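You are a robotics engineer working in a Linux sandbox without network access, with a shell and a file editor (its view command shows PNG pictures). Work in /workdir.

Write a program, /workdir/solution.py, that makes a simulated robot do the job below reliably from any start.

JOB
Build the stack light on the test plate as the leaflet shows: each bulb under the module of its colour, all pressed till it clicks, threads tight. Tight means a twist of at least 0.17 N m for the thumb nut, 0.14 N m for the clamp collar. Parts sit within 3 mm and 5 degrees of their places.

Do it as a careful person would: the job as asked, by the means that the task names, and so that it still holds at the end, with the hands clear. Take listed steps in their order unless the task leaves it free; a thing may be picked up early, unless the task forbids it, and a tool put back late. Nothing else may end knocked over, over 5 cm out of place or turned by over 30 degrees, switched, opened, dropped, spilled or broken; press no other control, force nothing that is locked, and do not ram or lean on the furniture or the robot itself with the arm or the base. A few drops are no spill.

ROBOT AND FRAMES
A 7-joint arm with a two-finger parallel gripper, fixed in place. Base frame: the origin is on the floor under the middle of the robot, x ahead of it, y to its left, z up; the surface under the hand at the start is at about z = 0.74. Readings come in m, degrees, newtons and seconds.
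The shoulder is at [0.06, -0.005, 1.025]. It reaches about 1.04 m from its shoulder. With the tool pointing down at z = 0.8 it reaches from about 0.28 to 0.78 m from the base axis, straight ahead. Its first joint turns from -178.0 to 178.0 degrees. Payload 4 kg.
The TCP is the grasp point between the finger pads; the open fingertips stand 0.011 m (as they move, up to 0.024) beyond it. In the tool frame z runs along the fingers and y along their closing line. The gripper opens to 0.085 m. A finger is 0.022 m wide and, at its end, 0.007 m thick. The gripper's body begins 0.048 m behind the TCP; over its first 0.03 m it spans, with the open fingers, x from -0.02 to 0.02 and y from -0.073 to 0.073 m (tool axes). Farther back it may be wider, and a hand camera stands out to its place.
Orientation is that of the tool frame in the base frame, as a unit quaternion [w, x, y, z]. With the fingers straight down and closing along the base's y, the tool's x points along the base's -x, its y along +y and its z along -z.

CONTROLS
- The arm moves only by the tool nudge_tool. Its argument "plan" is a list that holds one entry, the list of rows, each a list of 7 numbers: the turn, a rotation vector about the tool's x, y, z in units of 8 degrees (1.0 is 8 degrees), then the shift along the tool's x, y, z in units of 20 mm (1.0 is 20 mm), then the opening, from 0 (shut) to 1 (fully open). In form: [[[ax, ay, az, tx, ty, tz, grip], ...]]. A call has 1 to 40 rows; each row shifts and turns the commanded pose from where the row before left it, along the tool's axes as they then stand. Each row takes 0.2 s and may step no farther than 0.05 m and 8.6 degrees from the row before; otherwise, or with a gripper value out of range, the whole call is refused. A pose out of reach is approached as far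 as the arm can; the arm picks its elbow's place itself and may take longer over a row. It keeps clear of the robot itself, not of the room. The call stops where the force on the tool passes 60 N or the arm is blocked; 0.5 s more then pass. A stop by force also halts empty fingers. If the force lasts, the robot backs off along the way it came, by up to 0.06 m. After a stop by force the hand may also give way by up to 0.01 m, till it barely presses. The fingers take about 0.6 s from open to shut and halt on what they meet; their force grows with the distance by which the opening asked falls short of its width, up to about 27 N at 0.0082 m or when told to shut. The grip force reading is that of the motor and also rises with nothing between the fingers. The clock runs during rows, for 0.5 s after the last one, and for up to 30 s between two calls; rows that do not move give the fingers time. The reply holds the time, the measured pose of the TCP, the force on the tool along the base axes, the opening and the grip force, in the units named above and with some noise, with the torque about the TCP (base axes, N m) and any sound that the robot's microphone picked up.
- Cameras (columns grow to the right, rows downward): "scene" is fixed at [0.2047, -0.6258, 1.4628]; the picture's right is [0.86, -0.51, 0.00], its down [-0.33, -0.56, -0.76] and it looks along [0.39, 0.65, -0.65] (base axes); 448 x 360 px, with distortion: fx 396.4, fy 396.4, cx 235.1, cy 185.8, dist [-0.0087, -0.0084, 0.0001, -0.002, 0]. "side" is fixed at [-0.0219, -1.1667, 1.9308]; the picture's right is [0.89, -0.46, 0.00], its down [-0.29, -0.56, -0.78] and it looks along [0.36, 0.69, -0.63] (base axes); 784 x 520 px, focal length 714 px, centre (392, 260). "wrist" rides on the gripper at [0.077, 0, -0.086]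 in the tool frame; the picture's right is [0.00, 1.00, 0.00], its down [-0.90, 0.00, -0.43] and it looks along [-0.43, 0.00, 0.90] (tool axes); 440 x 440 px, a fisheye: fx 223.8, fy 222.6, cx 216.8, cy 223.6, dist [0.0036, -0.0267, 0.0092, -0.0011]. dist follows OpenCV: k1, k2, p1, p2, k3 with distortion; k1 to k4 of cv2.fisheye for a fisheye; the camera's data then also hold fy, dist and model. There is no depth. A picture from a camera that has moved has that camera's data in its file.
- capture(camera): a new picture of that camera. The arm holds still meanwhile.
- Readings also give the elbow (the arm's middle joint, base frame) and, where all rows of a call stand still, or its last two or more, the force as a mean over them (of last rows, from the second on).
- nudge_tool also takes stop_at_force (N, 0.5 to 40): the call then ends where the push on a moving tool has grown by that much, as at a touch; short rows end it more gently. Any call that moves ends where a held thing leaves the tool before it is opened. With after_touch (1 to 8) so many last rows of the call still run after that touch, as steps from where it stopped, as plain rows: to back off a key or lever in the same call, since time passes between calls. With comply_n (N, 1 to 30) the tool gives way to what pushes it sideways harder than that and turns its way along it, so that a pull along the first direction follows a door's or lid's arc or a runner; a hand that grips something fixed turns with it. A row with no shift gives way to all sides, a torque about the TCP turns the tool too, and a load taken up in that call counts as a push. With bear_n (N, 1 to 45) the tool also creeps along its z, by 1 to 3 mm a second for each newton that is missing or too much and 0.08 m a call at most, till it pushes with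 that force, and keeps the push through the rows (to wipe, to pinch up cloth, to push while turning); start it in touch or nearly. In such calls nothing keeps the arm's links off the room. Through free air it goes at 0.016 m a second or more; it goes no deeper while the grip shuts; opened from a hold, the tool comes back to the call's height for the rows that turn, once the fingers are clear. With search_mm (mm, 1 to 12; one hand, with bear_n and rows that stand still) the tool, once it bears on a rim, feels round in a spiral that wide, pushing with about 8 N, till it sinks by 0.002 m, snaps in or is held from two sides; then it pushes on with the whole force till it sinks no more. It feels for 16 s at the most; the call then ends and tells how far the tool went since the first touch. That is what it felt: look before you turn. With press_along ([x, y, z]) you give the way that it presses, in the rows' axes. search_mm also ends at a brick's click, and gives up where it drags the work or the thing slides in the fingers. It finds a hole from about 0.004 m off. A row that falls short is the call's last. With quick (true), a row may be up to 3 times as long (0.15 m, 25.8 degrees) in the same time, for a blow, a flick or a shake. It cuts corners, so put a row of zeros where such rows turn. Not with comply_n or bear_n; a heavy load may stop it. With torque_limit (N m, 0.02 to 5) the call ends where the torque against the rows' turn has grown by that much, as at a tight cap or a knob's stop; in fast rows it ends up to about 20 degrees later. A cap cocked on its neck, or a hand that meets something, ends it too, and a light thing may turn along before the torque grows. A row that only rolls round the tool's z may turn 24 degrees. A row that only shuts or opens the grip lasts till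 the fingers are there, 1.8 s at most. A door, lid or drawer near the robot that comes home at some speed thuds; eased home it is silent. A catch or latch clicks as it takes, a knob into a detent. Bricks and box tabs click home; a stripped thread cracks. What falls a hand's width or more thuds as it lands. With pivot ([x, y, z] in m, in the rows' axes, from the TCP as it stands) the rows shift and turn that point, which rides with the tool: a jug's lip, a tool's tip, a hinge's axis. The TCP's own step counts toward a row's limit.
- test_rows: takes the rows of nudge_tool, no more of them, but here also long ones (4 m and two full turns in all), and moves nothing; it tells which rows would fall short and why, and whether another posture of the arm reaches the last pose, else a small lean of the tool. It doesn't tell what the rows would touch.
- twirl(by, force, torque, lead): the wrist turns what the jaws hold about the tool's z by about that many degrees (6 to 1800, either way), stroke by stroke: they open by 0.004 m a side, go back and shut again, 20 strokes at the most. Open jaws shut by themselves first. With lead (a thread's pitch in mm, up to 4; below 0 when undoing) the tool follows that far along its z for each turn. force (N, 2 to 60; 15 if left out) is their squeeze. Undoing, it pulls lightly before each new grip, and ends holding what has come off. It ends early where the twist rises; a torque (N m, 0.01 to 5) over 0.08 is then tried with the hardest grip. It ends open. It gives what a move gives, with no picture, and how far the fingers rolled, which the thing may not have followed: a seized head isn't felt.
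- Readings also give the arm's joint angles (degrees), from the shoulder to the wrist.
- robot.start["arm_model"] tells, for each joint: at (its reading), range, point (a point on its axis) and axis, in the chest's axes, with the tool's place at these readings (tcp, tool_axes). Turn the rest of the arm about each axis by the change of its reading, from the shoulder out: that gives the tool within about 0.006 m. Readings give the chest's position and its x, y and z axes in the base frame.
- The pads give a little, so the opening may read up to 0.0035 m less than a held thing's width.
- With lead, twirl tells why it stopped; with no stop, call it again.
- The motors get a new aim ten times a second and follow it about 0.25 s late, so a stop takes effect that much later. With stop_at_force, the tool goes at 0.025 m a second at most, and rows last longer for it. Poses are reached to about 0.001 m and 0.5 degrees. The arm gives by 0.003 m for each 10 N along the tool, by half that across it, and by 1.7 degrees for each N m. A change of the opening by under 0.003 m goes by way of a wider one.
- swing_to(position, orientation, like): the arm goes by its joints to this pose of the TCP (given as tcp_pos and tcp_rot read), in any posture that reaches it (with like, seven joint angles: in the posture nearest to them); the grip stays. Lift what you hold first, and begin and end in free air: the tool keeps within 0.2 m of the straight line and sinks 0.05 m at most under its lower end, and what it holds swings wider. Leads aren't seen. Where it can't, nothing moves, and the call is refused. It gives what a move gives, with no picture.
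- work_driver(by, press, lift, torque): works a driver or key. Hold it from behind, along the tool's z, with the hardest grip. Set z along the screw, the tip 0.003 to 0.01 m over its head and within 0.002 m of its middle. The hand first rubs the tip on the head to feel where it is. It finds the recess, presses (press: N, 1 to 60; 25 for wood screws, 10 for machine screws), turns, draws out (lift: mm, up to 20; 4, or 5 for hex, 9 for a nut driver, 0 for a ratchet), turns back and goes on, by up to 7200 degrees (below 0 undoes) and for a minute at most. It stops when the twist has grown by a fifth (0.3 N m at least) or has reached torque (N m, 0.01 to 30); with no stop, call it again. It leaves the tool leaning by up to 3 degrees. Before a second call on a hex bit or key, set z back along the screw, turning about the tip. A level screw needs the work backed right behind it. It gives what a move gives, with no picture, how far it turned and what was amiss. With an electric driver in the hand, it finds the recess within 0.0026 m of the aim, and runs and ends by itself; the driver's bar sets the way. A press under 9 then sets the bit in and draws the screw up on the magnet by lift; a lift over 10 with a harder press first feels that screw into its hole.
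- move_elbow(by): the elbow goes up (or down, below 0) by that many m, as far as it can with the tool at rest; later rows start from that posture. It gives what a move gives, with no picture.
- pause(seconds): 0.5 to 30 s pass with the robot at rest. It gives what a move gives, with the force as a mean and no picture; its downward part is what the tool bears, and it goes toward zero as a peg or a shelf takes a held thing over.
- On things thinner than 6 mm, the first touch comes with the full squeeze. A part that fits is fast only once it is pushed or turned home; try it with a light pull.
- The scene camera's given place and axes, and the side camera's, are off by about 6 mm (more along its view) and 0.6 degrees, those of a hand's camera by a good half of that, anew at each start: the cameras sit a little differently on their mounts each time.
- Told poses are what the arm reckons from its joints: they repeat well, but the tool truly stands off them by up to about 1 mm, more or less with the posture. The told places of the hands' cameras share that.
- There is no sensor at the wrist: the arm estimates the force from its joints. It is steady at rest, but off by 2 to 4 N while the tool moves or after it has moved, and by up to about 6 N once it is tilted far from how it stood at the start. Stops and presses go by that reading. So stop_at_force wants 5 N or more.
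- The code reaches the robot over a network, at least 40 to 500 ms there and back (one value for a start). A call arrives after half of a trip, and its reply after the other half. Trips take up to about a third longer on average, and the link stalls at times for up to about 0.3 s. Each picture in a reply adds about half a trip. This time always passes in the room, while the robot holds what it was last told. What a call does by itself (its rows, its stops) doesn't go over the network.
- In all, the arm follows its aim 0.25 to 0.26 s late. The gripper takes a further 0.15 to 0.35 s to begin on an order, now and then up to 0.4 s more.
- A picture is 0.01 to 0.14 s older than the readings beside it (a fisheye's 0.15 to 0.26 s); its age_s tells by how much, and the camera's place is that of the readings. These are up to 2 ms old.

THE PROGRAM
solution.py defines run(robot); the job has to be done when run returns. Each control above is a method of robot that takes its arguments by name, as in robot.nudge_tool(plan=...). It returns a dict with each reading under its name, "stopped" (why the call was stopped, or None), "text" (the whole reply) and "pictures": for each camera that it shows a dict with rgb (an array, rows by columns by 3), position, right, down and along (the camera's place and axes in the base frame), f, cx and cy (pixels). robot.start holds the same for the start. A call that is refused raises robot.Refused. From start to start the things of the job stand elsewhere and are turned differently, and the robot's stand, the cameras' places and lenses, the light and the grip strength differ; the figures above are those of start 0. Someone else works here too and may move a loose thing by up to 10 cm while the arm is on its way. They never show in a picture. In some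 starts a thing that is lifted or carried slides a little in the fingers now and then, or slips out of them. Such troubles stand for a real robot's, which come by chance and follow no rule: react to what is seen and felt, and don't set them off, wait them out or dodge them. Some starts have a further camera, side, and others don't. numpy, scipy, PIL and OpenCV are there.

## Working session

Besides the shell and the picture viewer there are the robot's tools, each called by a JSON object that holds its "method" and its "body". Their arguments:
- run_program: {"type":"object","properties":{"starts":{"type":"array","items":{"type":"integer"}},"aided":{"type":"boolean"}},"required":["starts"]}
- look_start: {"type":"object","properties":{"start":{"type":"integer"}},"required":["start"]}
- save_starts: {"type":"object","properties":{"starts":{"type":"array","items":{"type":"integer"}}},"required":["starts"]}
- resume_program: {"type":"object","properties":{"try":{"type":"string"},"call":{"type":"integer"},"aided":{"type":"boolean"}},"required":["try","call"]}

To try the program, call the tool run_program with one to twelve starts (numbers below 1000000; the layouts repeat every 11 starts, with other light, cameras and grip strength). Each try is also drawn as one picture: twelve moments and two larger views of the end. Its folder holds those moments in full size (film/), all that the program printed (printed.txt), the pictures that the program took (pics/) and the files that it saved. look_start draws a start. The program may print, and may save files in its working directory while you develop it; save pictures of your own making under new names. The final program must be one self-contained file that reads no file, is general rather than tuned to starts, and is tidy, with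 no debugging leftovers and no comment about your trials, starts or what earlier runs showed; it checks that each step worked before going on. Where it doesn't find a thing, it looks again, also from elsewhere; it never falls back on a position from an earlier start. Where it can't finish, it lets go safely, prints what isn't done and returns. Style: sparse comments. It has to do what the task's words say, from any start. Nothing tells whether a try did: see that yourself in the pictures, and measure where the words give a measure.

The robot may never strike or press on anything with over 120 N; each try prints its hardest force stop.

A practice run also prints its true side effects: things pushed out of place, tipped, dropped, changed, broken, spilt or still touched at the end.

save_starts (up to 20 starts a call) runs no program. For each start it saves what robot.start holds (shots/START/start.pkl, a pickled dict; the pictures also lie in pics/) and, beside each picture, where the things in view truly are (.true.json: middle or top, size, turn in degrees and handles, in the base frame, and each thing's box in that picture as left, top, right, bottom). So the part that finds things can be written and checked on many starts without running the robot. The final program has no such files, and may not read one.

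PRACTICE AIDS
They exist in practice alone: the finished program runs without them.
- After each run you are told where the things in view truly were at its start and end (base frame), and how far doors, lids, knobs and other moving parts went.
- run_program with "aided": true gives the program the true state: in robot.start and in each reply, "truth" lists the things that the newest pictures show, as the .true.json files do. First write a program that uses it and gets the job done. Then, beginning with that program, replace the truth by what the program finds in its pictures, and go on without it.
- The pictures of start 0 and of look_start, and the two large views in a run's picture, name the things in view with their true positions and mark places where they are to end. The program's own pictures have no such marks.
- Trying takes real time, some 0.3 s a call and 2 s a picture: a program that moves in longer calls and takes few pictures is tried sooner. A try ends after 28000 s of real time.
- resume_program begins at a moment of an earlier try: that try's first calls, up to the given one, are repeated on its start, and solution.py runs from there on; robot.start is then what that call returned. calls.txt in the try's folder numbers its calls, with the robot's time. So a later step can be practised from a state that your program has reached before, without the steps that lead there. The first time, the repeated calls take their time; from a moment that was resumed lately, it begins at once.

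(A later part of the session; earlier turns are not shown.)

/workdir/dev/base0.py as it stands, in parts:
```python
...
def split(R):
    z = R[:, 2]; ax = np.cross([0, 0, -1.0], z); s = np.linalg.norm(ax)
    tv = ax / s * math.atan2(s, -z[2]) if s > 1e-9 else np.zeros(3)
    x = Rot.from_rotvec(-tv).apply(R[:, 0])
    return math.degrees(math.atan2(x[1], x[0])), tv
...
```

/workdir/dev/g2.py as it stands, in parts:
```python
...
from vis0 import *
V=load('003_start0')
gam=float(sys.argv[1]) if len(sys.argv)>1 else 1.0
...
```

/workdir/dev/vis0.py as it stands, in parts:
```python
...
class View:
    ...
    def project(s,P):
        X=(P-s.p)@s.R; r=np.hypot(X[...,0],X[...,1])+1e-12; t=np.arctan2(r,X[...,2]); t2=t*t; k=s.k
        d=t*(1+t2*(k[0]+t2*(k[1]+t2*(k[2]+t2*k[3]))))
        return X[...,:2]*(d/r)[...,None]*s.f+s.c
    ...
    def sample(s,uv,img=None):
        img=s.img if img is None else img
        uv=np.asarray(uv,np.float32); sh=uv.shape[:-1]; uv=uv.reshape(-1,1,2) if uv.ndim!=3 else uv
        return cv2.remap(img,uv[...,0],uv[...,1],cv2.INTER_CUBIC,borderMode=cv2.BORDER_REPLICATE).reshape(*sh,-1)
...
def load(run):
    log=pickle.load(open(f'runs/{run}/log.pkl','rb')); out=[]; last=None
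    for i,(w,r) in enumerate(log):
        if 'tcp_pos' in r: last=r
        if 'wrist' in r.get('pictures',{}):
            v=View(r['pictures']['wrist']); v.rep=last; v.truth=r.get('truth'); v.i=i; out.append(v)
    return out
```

```bash
cd /workdir; for s in 0 5 6 7 8 9 10 12; do echo "== $s"; head -8 runs/007_start$s/printed.txt | cut -c1-130; grep -n "MOVED\|LOST" runs/007_start$s/printed.txt; done | head -90
cat > dev/ortho.py <<'E'
import sys,glob; sys.path.insert(0,'dev')
from vis0 import *
runs=['007_start0','006_start1','006_start2','006_start3','006_start4']+[f'007_start{i}' for i in (5,6,7,8,9,10,12)]
xs=np.arange(1.1,0.15,-0.0025); ys=np.arange(0.72,-0.66,-0.0025)
G=np.stack([*np.meshgrid(xs,ys,indexing='ij'),np.full((len(xs),len(ys)),0.744)],-1)
ims=[]
for r in runs:
    V=load(r)[1:8]; S=[]
    for v in V:
        uv=v.project(G); im=v.sample(uv)
        ok=(np.linalg.norm(uv-v.c,axis=-1)<228)&(uv.min(-1)>2)&(uv[...,0]<437)&((uv[...,1]<250)|((uv[...,1]<345)&(abs(uv[...,0]-220)<65)))
        im[~ok]=np.nan; S.append(im)
    m=np.nan_to_num(np.nanmedian(S,0)); im=(np.clip(m,0,1)**.8*255).astype(np.uint8)[...,::-1].copy()
    cv2.putText(im,r,(5,20),0,.6,(255,255,255),2); ims.append(im)
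cv2.imwrite('v/a.png',np.vstack([np.hstack(ims[i:i+3]) for i in range(0,12,3)]))
E
python3 -W ignore dev/ortho.py
```

```text
== 0
-- 0 start | real 0 | stopped None
     time_s: 0.0 | tcp_pos: [0.5072, 0.1937, 0.9886] | tcp_rot: [-0.001, 0.0, 1.0, 0.0] | force: [0.0, 0.0, 0.0] | moment: [0.0, 0
light module look t=52 w=0.0699 None None (array([-0.1, -0.5, 54. ]), 0, -83.0) 30
light module down t=53 w=0.0699 None None (array([-0.3, -0. , 14.4]), 0, -83.0) 32
light module shut t=55 w=0.0500 None None (array([ 0.3, -0.5, 14.8]), 0, -83.0) 34
light module lift t=57 w=0.0500 None None (array([ 0.1,  0.1, 15.1]), 0, -83.0) 36
light module carry t=59 w=0.0500 None None (array([-0.4, -0.1, 14.5]), 0, -83.0) 38
light module back t=61 w=0.0500 None None (array([ 0.2, -0.3, 14.8]), 0, -83.0) 40
== 5
-- 0 start | real 0 | stopped None
     time_s: 0.0 | tcp_pos: [0.5012, -0.149, 1.0577] | tcp_rot: [0.002, -0.001, 1.0, 0.0] | force: [0.0, 0.0, 0.0] | moment: [0.0,
clamp collar look t=49 w=0.0581 None None (array([ 0.7, -1.1, 42.3]), 0, 171.0) 30
clamp collar down t=50 w=0.0581 None None (array([ 0.1,  0.5, 19. ]), 0, 171.0) 32
clamp collar shut t=52 w=0.0367 None None (array([ 0. , -0.4, 18.3]), 0, 172.0) 34
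clamp collar lift t=53 w=0.0367 None None (array([-0.5, -0.4, 19.4]), 1, 171.0) 36
clamp collar carry t=56 w=0.0367 None None (array([-0.5,  0.6, 18.3]), 1, 171.0) 38
clamp collar back t=59 w=0.0367 None None (array([ 0.2, -0.3, 18.7]), 0, 171.0) 40
== 6
-- 0 start | real 0 | stopped None
     time_s: 0.0 | tcp_pos: [0.4584, -0.0419, 1.0838] | tcp_rot: [0.0, 0.002, 1.0, 0.002] | force: [0.0, 0.0, 0.0] | moment: [0.0,
light module look t=57 w=0.0700 None None (array([ 0.3,  0.4, 54.2]), 0, -57.0) 30
light module down t=60 w=0.0703 None None (array([-0.3, -0.3, 13.9]), 0, -57.0) 32
light module shut t=62 w=0.0500 None None (array([-0.5,  1.8, 14.3]), 0, -57.0) 34
light module lift t=64 w=0.0500 None None (array([-0.4,  1.6, 14.5]), 0, -57.0) 36
light module carry t=68 w=0.0500 None None (array([-1.5,  0.6, 14.6]), 0, -57.0) 38
light module back t=71 w=0.0500 None None (array([-0.7,  1.3, 13.9]), 1, -57.0) 40
== 7
-- 0 start | real 0 | stopped None
     time_s: 0.0 | tcp_pos: [0.5242, 0.1435, 0.9848] | tcp_rot: [0.001, -0.001, 1.0, 0.0] | force: [0.0, 0.0, 0.0] | moment: [0.0,
led bulb look t=47 w=0.0352 None None (array([ 0.5,  0.4, 51.8]), 0, 175.0) 30
led bulb down t=48 w=0.0352 None None (array([-1. , -0.4, 24.7]), 0, 175.0) 32
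led bulb shut t=50 w=0.0149 None None (array([-1.6,  0.2, 24.6]), 1, 175.0) 34
led bulb lift t=51 w=0.0149 None None (array([-1.6,  0.4, 24.8]), 0, 175.0) 36
led bulb carry t=53 w=0.0149 None None (array([-0.6,  0.3, 25.2]), 0, 175.0) 38
led bulb back t=56 w=0.0149 None None (array([-0.9, -0. , 24.5]), 0, 175.0) 40
== 8
-- 0 start | real 0 | stopped None
     time_s: 0.0 | tcp_pos: [0.3587, -0.2878, 1.0704] | tcp_rot: [0.001, 0.0, 1.0, 0.001] | force: [0.0, 0.0, 0.0] | moment: [0.0,
led bulb look t=56 w=0.0351 None None (array([-0.1,  0.4, 52.1]), 0, 109.0) 30
led bulb down t=58 w=0.0351 None None (array([ 0.3, -0. , 24.1]), 0, 109.0) 32
led bulb shut t=60 w=0.0148 None None (array([ 0.3, -0. , 24.3]), 0, 109.0) 34
led bulb lift t=62 w=0.0148 None None (array([ 0.6, -0.5, 24.5]), 0, 109.0) 36
led bulb carry t=64 w=0.0148 None None (array([ 0.1, -0. , 24.2]), 0, 109.0) 38
led bulb back t=66 w=0.0148 None None (array([ 0. ,  0. , 24.1]), 1, 109.0) 40
== 9
-- 0 start | real 0 | stopped None
     time_s: 0.0 | tcp_pos: [0.4133, 0.2012, 1.0066] | tcp_rot: [0.0, 0.0, 1.0, 0.0] | force: [0.0, 0.0, 0.0] | moment: [0.0, 0.0,
thumb nut look t=52 w=0.0440 None None (array([ 0.6, -0.3, 42.8]), 0, 81.0) 30
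thumb nut down t=53 w=0.0440 None None (array([-0.4,  0.5, 21.8]), 0, 81.0) 32
thumb nut shut t=55 w=0.0240 None None (array([-0.5,  0.2, 21.5]), 0, 82.0) 34
thumb nut lift t=57 w=0.0240 None None (array([-1.4, -0.1, 21.6]), 0, 82.0) 36
thumb nut carry t=59 w=0.0240 None None (array([-0.6, -0.3, 21.9]), 0, 82.0) 38
thumb nut back t=61 w=0.0240 None None (array([-1.3, -0.1, 20.9]), 1, 82.0) 40
== 10
-- 0 start | real 0 | stopped None
     time_s: 0.0 | tcp_pos: [0.4817, 0.1638, 0.9854] | tcp_rot: [-0.001, -0.001, 1.0, 0.001] | force: [0.0, 0.0, 0.0] | moment: [0
led bulb look t=50 w=0.0355 None None (array([-0.4, -1. , 51.2]), 0, -123.0) 30
led bulb down t=52 w=0.0355 None None (array([ 0.1,  0.4, 24.4]), 0, -123.0) 32
led bulb shut t=53 w=0.0147 None None (array([-1. ,  0.1, 24.8]), 0, -122.0) 34
led bulb lift t=55 w=0.0147 None None (array([-1. ,  0.5, 24.7]), 0, -123.0) 36
led bulb carry t=58 w=0.0147 None None (array([-0.4,  0.7, 24.6]), 1, -122.0) 38
led bulb back t=62 w=0.0147 None None (array([-0.6, -0.1, 24.2]), 0, -122.0) 40
== 12
-- 0 start | real 0 | stopped None
     time_s: 0.0 | tcp_pos: [0.4898, -0.3077, 0.9903] | tcp_rot: [0.0, -0.001, 1.0, 0.0] | force: [0.0, 0.0, 0.0] | moment: [0.0, 
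terminal housing look t=58 w=0.0700 None None (array([ 1. , -0.9, 54. ]), 0, 84.0) 30
terminal housing down t=60 w=0.0700 None None (array([-0. ,  0.9, 13.9]), 0, 84.0) 32
terminal housing shut t=63 w=0.0500 None None (array([-0.5, -0.3, 14.3]), 0, 84.0) 34
terminal housing lift t=65 w=0.0500 None None (array([-1. ,  0.3, 14.6]), 0, 84.0) 36
terminal housing carry t=68 w=0.0500 None None (array([-0.5, -0.2, 15.2]), 0, 84.0) 38
terminal housing back t=71 w=0.0500 None None (array([-0.4,  0.2, 14.4]), 0, 84.0) 40
```

View /workdir/v/a.png

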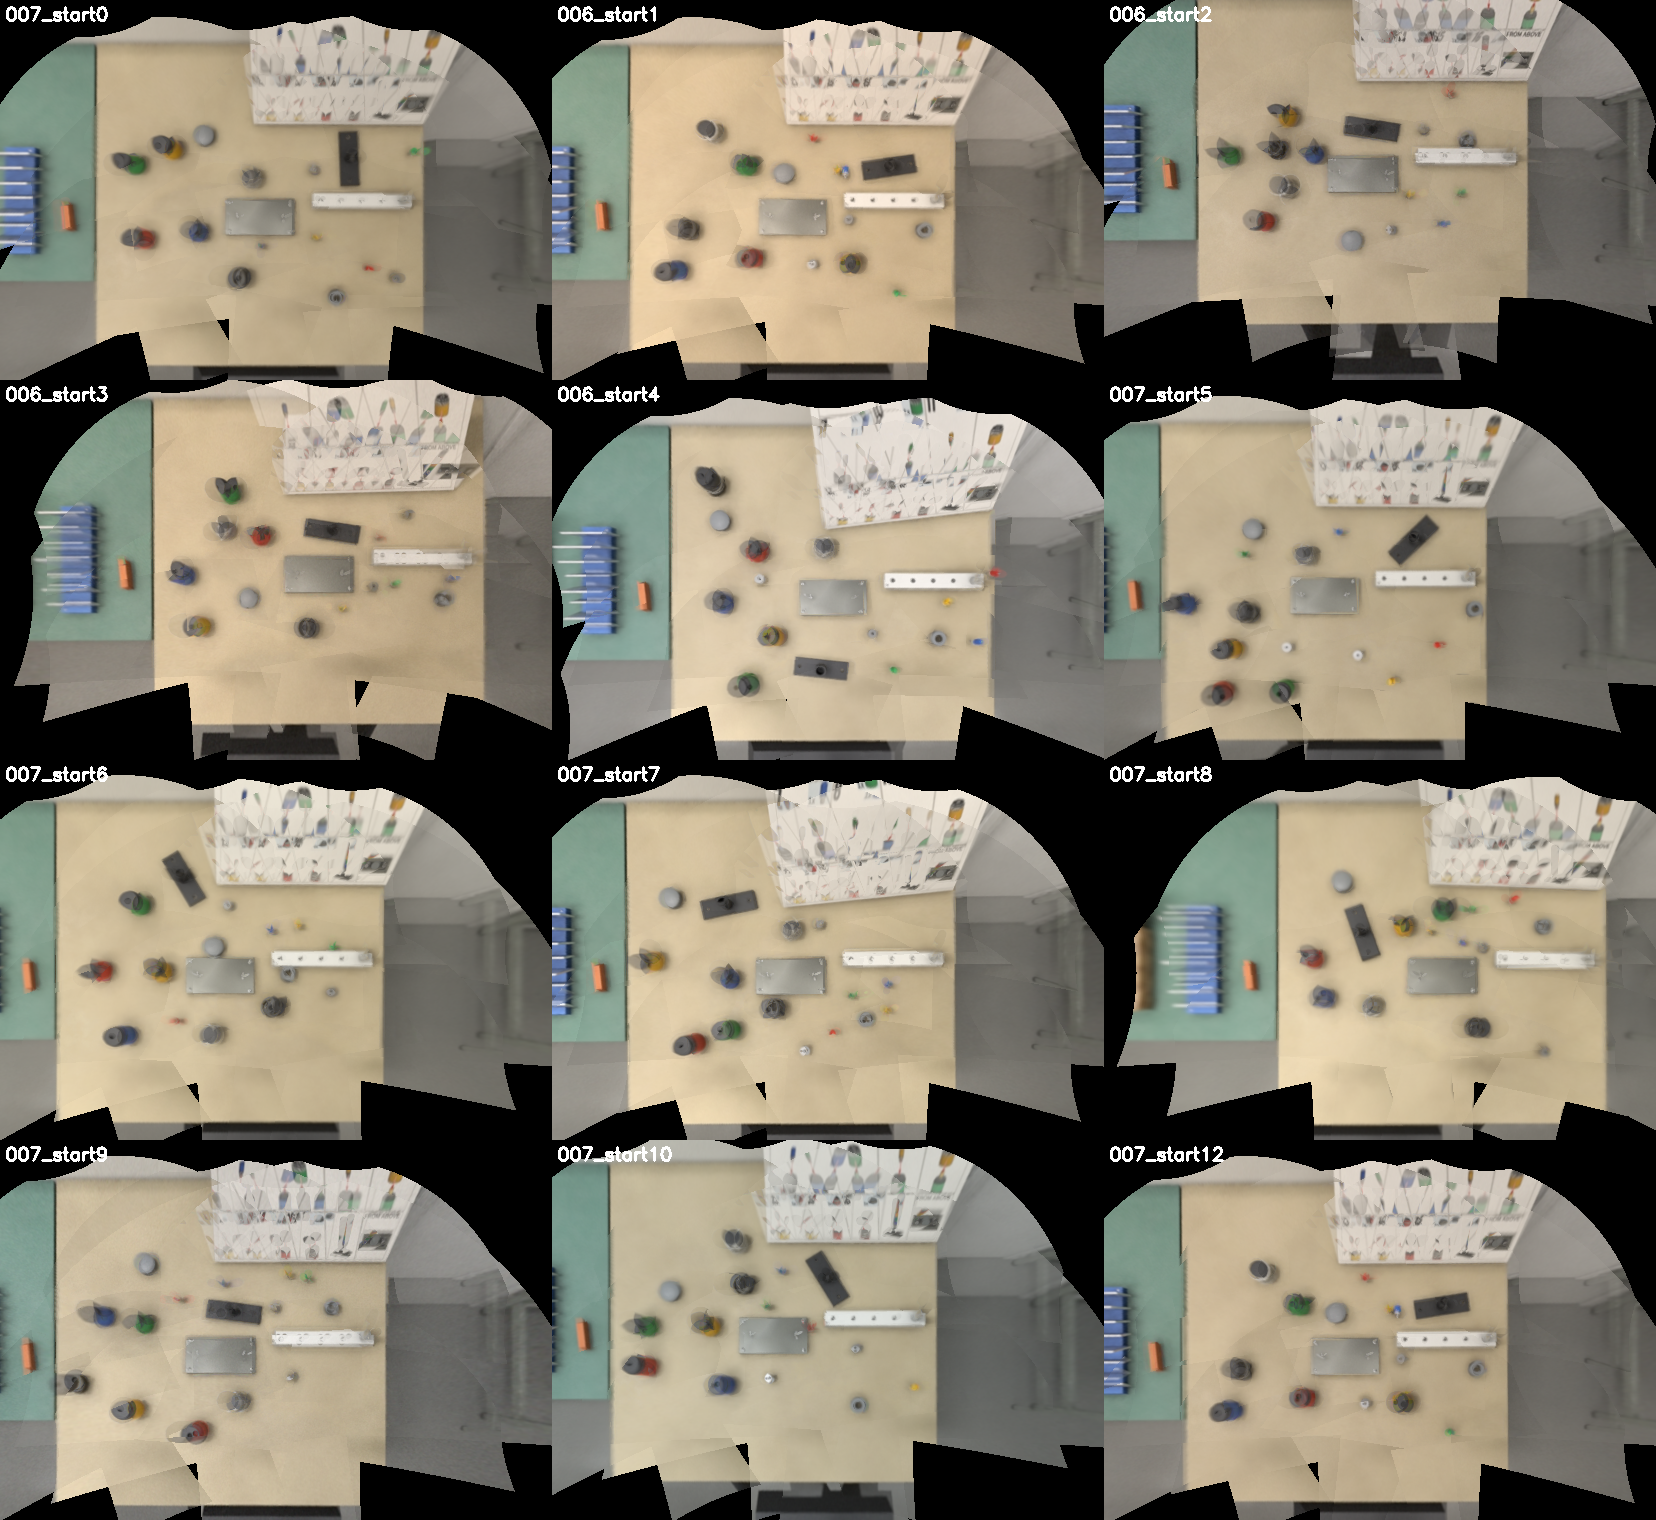

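```bash
cd /workdir; cat > dev/data.py <<'E'
import sys,glob; sys.path.insert(0,'dev')
import pickle, numpy as np, re
RUNS=['007_start0','006_start1','006_start2','006_start3','006_start4']+[f'007_start{i}' for i in (5,6,7,8,9,10,12)]
ORDER=['foot','nut','nut','pole','collar','housing','blue bulb','blue module','green bulb','green module','amber bulb','amber module','red bulb','red module','buzzer','cap']
NAME={'tower foot':'foot','thumb nut':'nut','tower pole':'pole','clamp collar':'collar','terminal housing':'housing','top cap':'cap','buzzer':'buzzer'}
def start_truth(run):
    s=int(run.split('start')[1])%11
    import json
    T={}
    log=pickle.load(open(f'runs/{run}/log.pkl','rb'))
    best=max((r['truth'] for w,r in log[:17] if r.get('truth')),key=len)
    return best,log
E
python3 - <<'E'
import sys; sys.path.insert(0,'dev')
from data import *
for r in RUNS:
    b,log=start_truth(r); print(r,len(b),[ (t['name'][:7],t['tilt']) for t in b if t['tilt']], [t['centre'][2] for t in b if t['name']=='led bulb'])
E
cat > dev/col.py <<'E'
import sys; sys.path.insert(0,'dev')
from vis0 import *
from data import *
im=np.full((900,1500,3),255,np.uint8)
def put(c,col,T):
    c=np.log((c+0.02)/(T+0.02)); a=c[:,0]-c[:,1]; b=c[:,2]-c[:,1]; l=c.mean(1)
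    for x,y,z in zip(a,b,l):
        cv2.circle(im,(int(380+x*250),int(400-y*250)),1,col,-1)
        cv2.circle(im,(int(1150+y*600),int(200-z*300)),1,col,-1) if abs(x)<.3 and y>-.5 else 0
COL={'blue':(255,0,0),'green':(0,160,0),'amber':(0,150,255),'red':(0,0,255)}
rng=np.random.default_rng(0)
for run in RUNS:
    b,log=start_truth(run)
    if len(b)<16: continue
    for v in load(run)[1:8]:
        C=np.array(b[3]['centre'])+[-.04,.35,0]; C[2]=.74
        def S(P):
            uv=v.project(P); ok=(np.linalg.norm(uv-v.c,axis=-1)<228)&(uv.min(-1)>2)&(uv[...,0]<437)&((uv[...,1]<250)|((uv[...,1]<345)&(abs(uv[...,0]-220)<65)))&(np.linalg.norm(P-v.p,axis=1)<.45)
            return v.sample(uv)[ok]
        g=S(C+np.c_[rng.uniform(-.35,.2,3000),rng.uniform(-.39,.39,3000),np.zeros(3000)]); T=np.median(g,0)
        put(g[:150],(120,190,210),T)
        for n,t in zip(ORDER,b):
            c=np.array([*t['centre'][:2],.74]); d=v.p-c; a=np.arctan2(d[1],d[0])+np.array([-.6,0,.6]); u=np.c_[np.cos(a),np.sin(a),0*a]
            sl=np.hypot(d[0],d[1])/d[2]
            if t['tilt']: continue
            if 'module' in n:
                if sl>.5: put(S(c+u*.025+[0,0,.015]),COL[n.split()[0]],T)
                put(S(c+u*.013+[0,0,.042]),(0,0,0),T)
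            if 'bulb' in n: put(S(c+u*.002+[0,0,.03]),tuple(x//2+60 for x in COL[n.split()[0]]),T)
            if n=='nut': put(S(c+u*.008+[0,0,.014]),(255,0,255),T)
            if n=='cap': put(S(c+u*.012+[0,0,.016]),(200,200,0),T)
            if n=='collar': put(S(c+u*.014+[0,0,.015]),(128,128,128),T)
cv2.line(im,(380,0),(380,900),(200,200,200));cv2.line(im,(0,400),(760,400),(200,200,200))
cv2.imwrite('v/a.png',im)
E
python3 dev/col.py
```

```text
007_start0 16 [] [0.755, 0.755, 0.755, 0.755]
006_start1 16 [('led bul', 90)] [0.747, 0.755, 0.755, 0.755]
006_start2 16 [] [0.755, 0.755, 0.755, 0.755]
006_start3 16 [] [0.755, 0.755, 0.755, 0.755]
006_start4 16 [] [0.755, 0.755, 0.755, 0.755]
007_start5 16 [] [0.755, 0.755, 0.755, 0.755]
007_start6 16 [] [0.755, 0.755, 0.755, 0.755]
007_start7 16 [] [0.755, 0.755, 0.755, 0.755]
007_start8 16 [] [0.755, 0.755, 0.755, 0.755]
007_start9 16 [] [0.755, 0.755, 0.755, 0.755]
007_start10 16 [] [0.755, 0.755, 0.755, 0.755]
007_start12 16 [('led bul', 90)] [0.747, 0.755, 0.755, 0.755]
```

View /workdir/v/a.png

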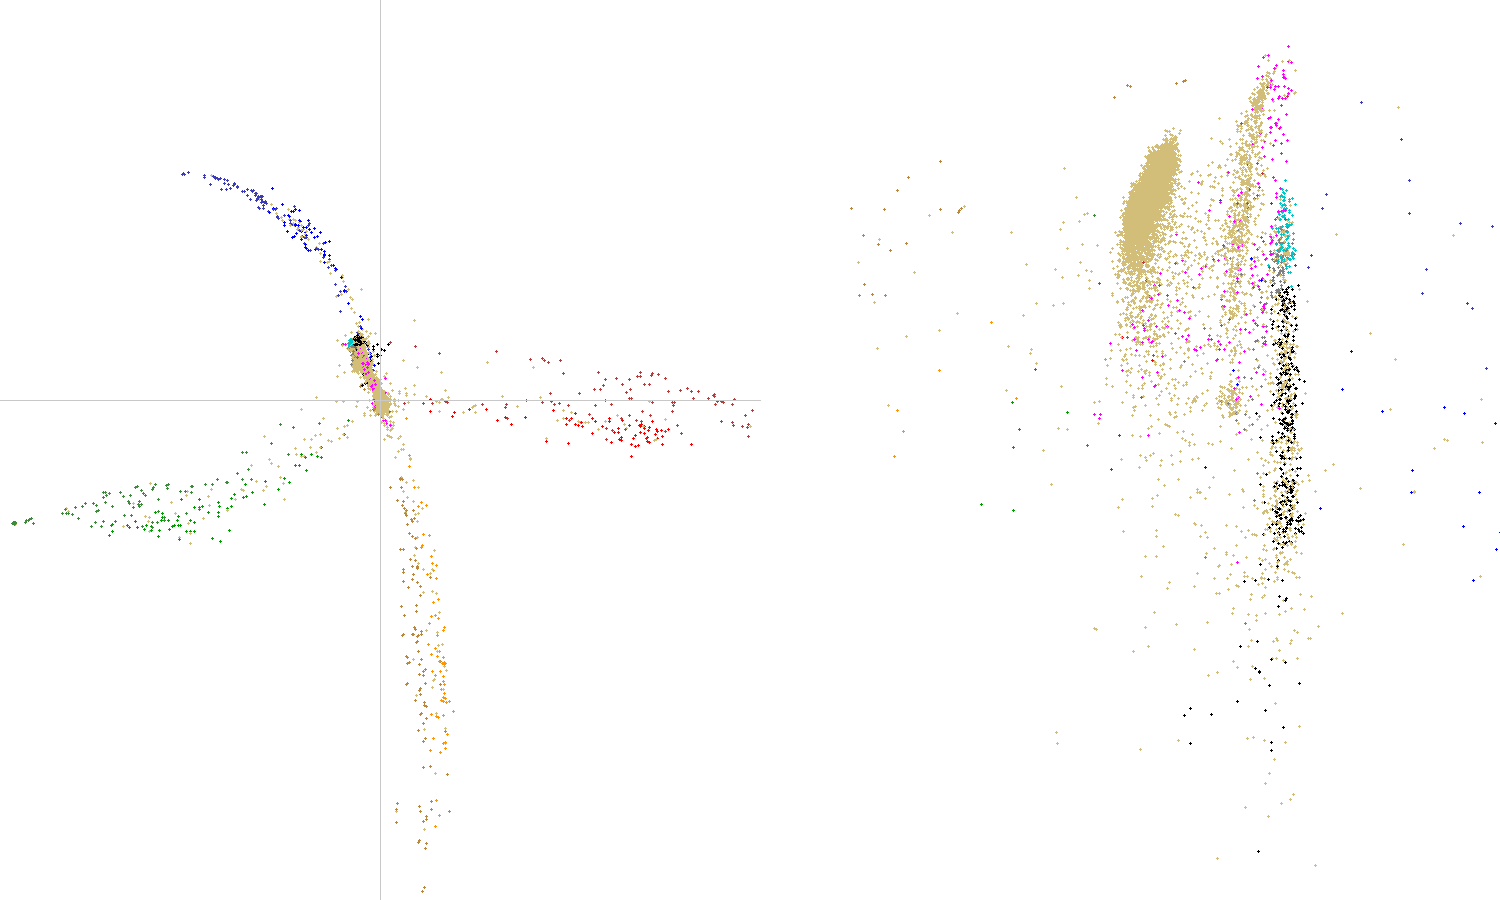

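```bash
cd /workdir; cat > dev/crops.py <<'E'
import sys; sys.path.insert(0,'dev')
from vis0 import *
from data import *
# crops.py name nmax : closest pictures of a kind
names=sys.argv[1].split(','); n=int(sys.argv[2]); out={k:[] for k in names}
for run in ['003_start0']+RUNS:
    for v in load(run):
        for t in v.truth or []:
            for k in names:
                if k in t['name']:
                    c=np.array(t['centre']); d=np.linalg.norm(c-v.p); uv=v.project(c)
                    sl=np.hypot(*(c-v.p)[:2])/(v.p-c)[2]
                    if uv[1]<250 and 90<uv[0]<350 and uv[1]>60 and d<.2: out[k].append((d,sl,run,v.i,v.rgb,uv,max(t['size'])))
rows=[]
for k in names:
    L=sorted(out[k],key=lambda o:o[0]-.05*min(o[1],1.3)); seen={}; row=[]
    for d,sl,run,i,rgb,uv,sz in L:
        if seen.get(run,0)>=1: continue
        seen[run]=1
        h=sz*.85/d*223+4; s=330/(2*h)
        im=cv2.warpAffine(rgb,np.array([[s,0,165-s*uv[0]],[0,s,165-s*uv[1]]]),(330,330),flags=cv2.INTER_CUBIC)
        im=((im/255.)**.7*255).astype(np.uint8)[...,::-1].copy(); cv2.putText(im,f'{run} {i}',(3,14),0,.45,(255,255,255),1); row.append(im)
        if len(row)==n: break
    while len(row)<n: row.append(np.zeros((330,330,3),np.uint8))
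    rows.append(np.hstack(row))
cv2.imwrite('v/a.png',np.vstack(rows))
E
python3 dev/crops.py nut,collar,bulb,buzzer,cap 5
```

```text
(no output)
```

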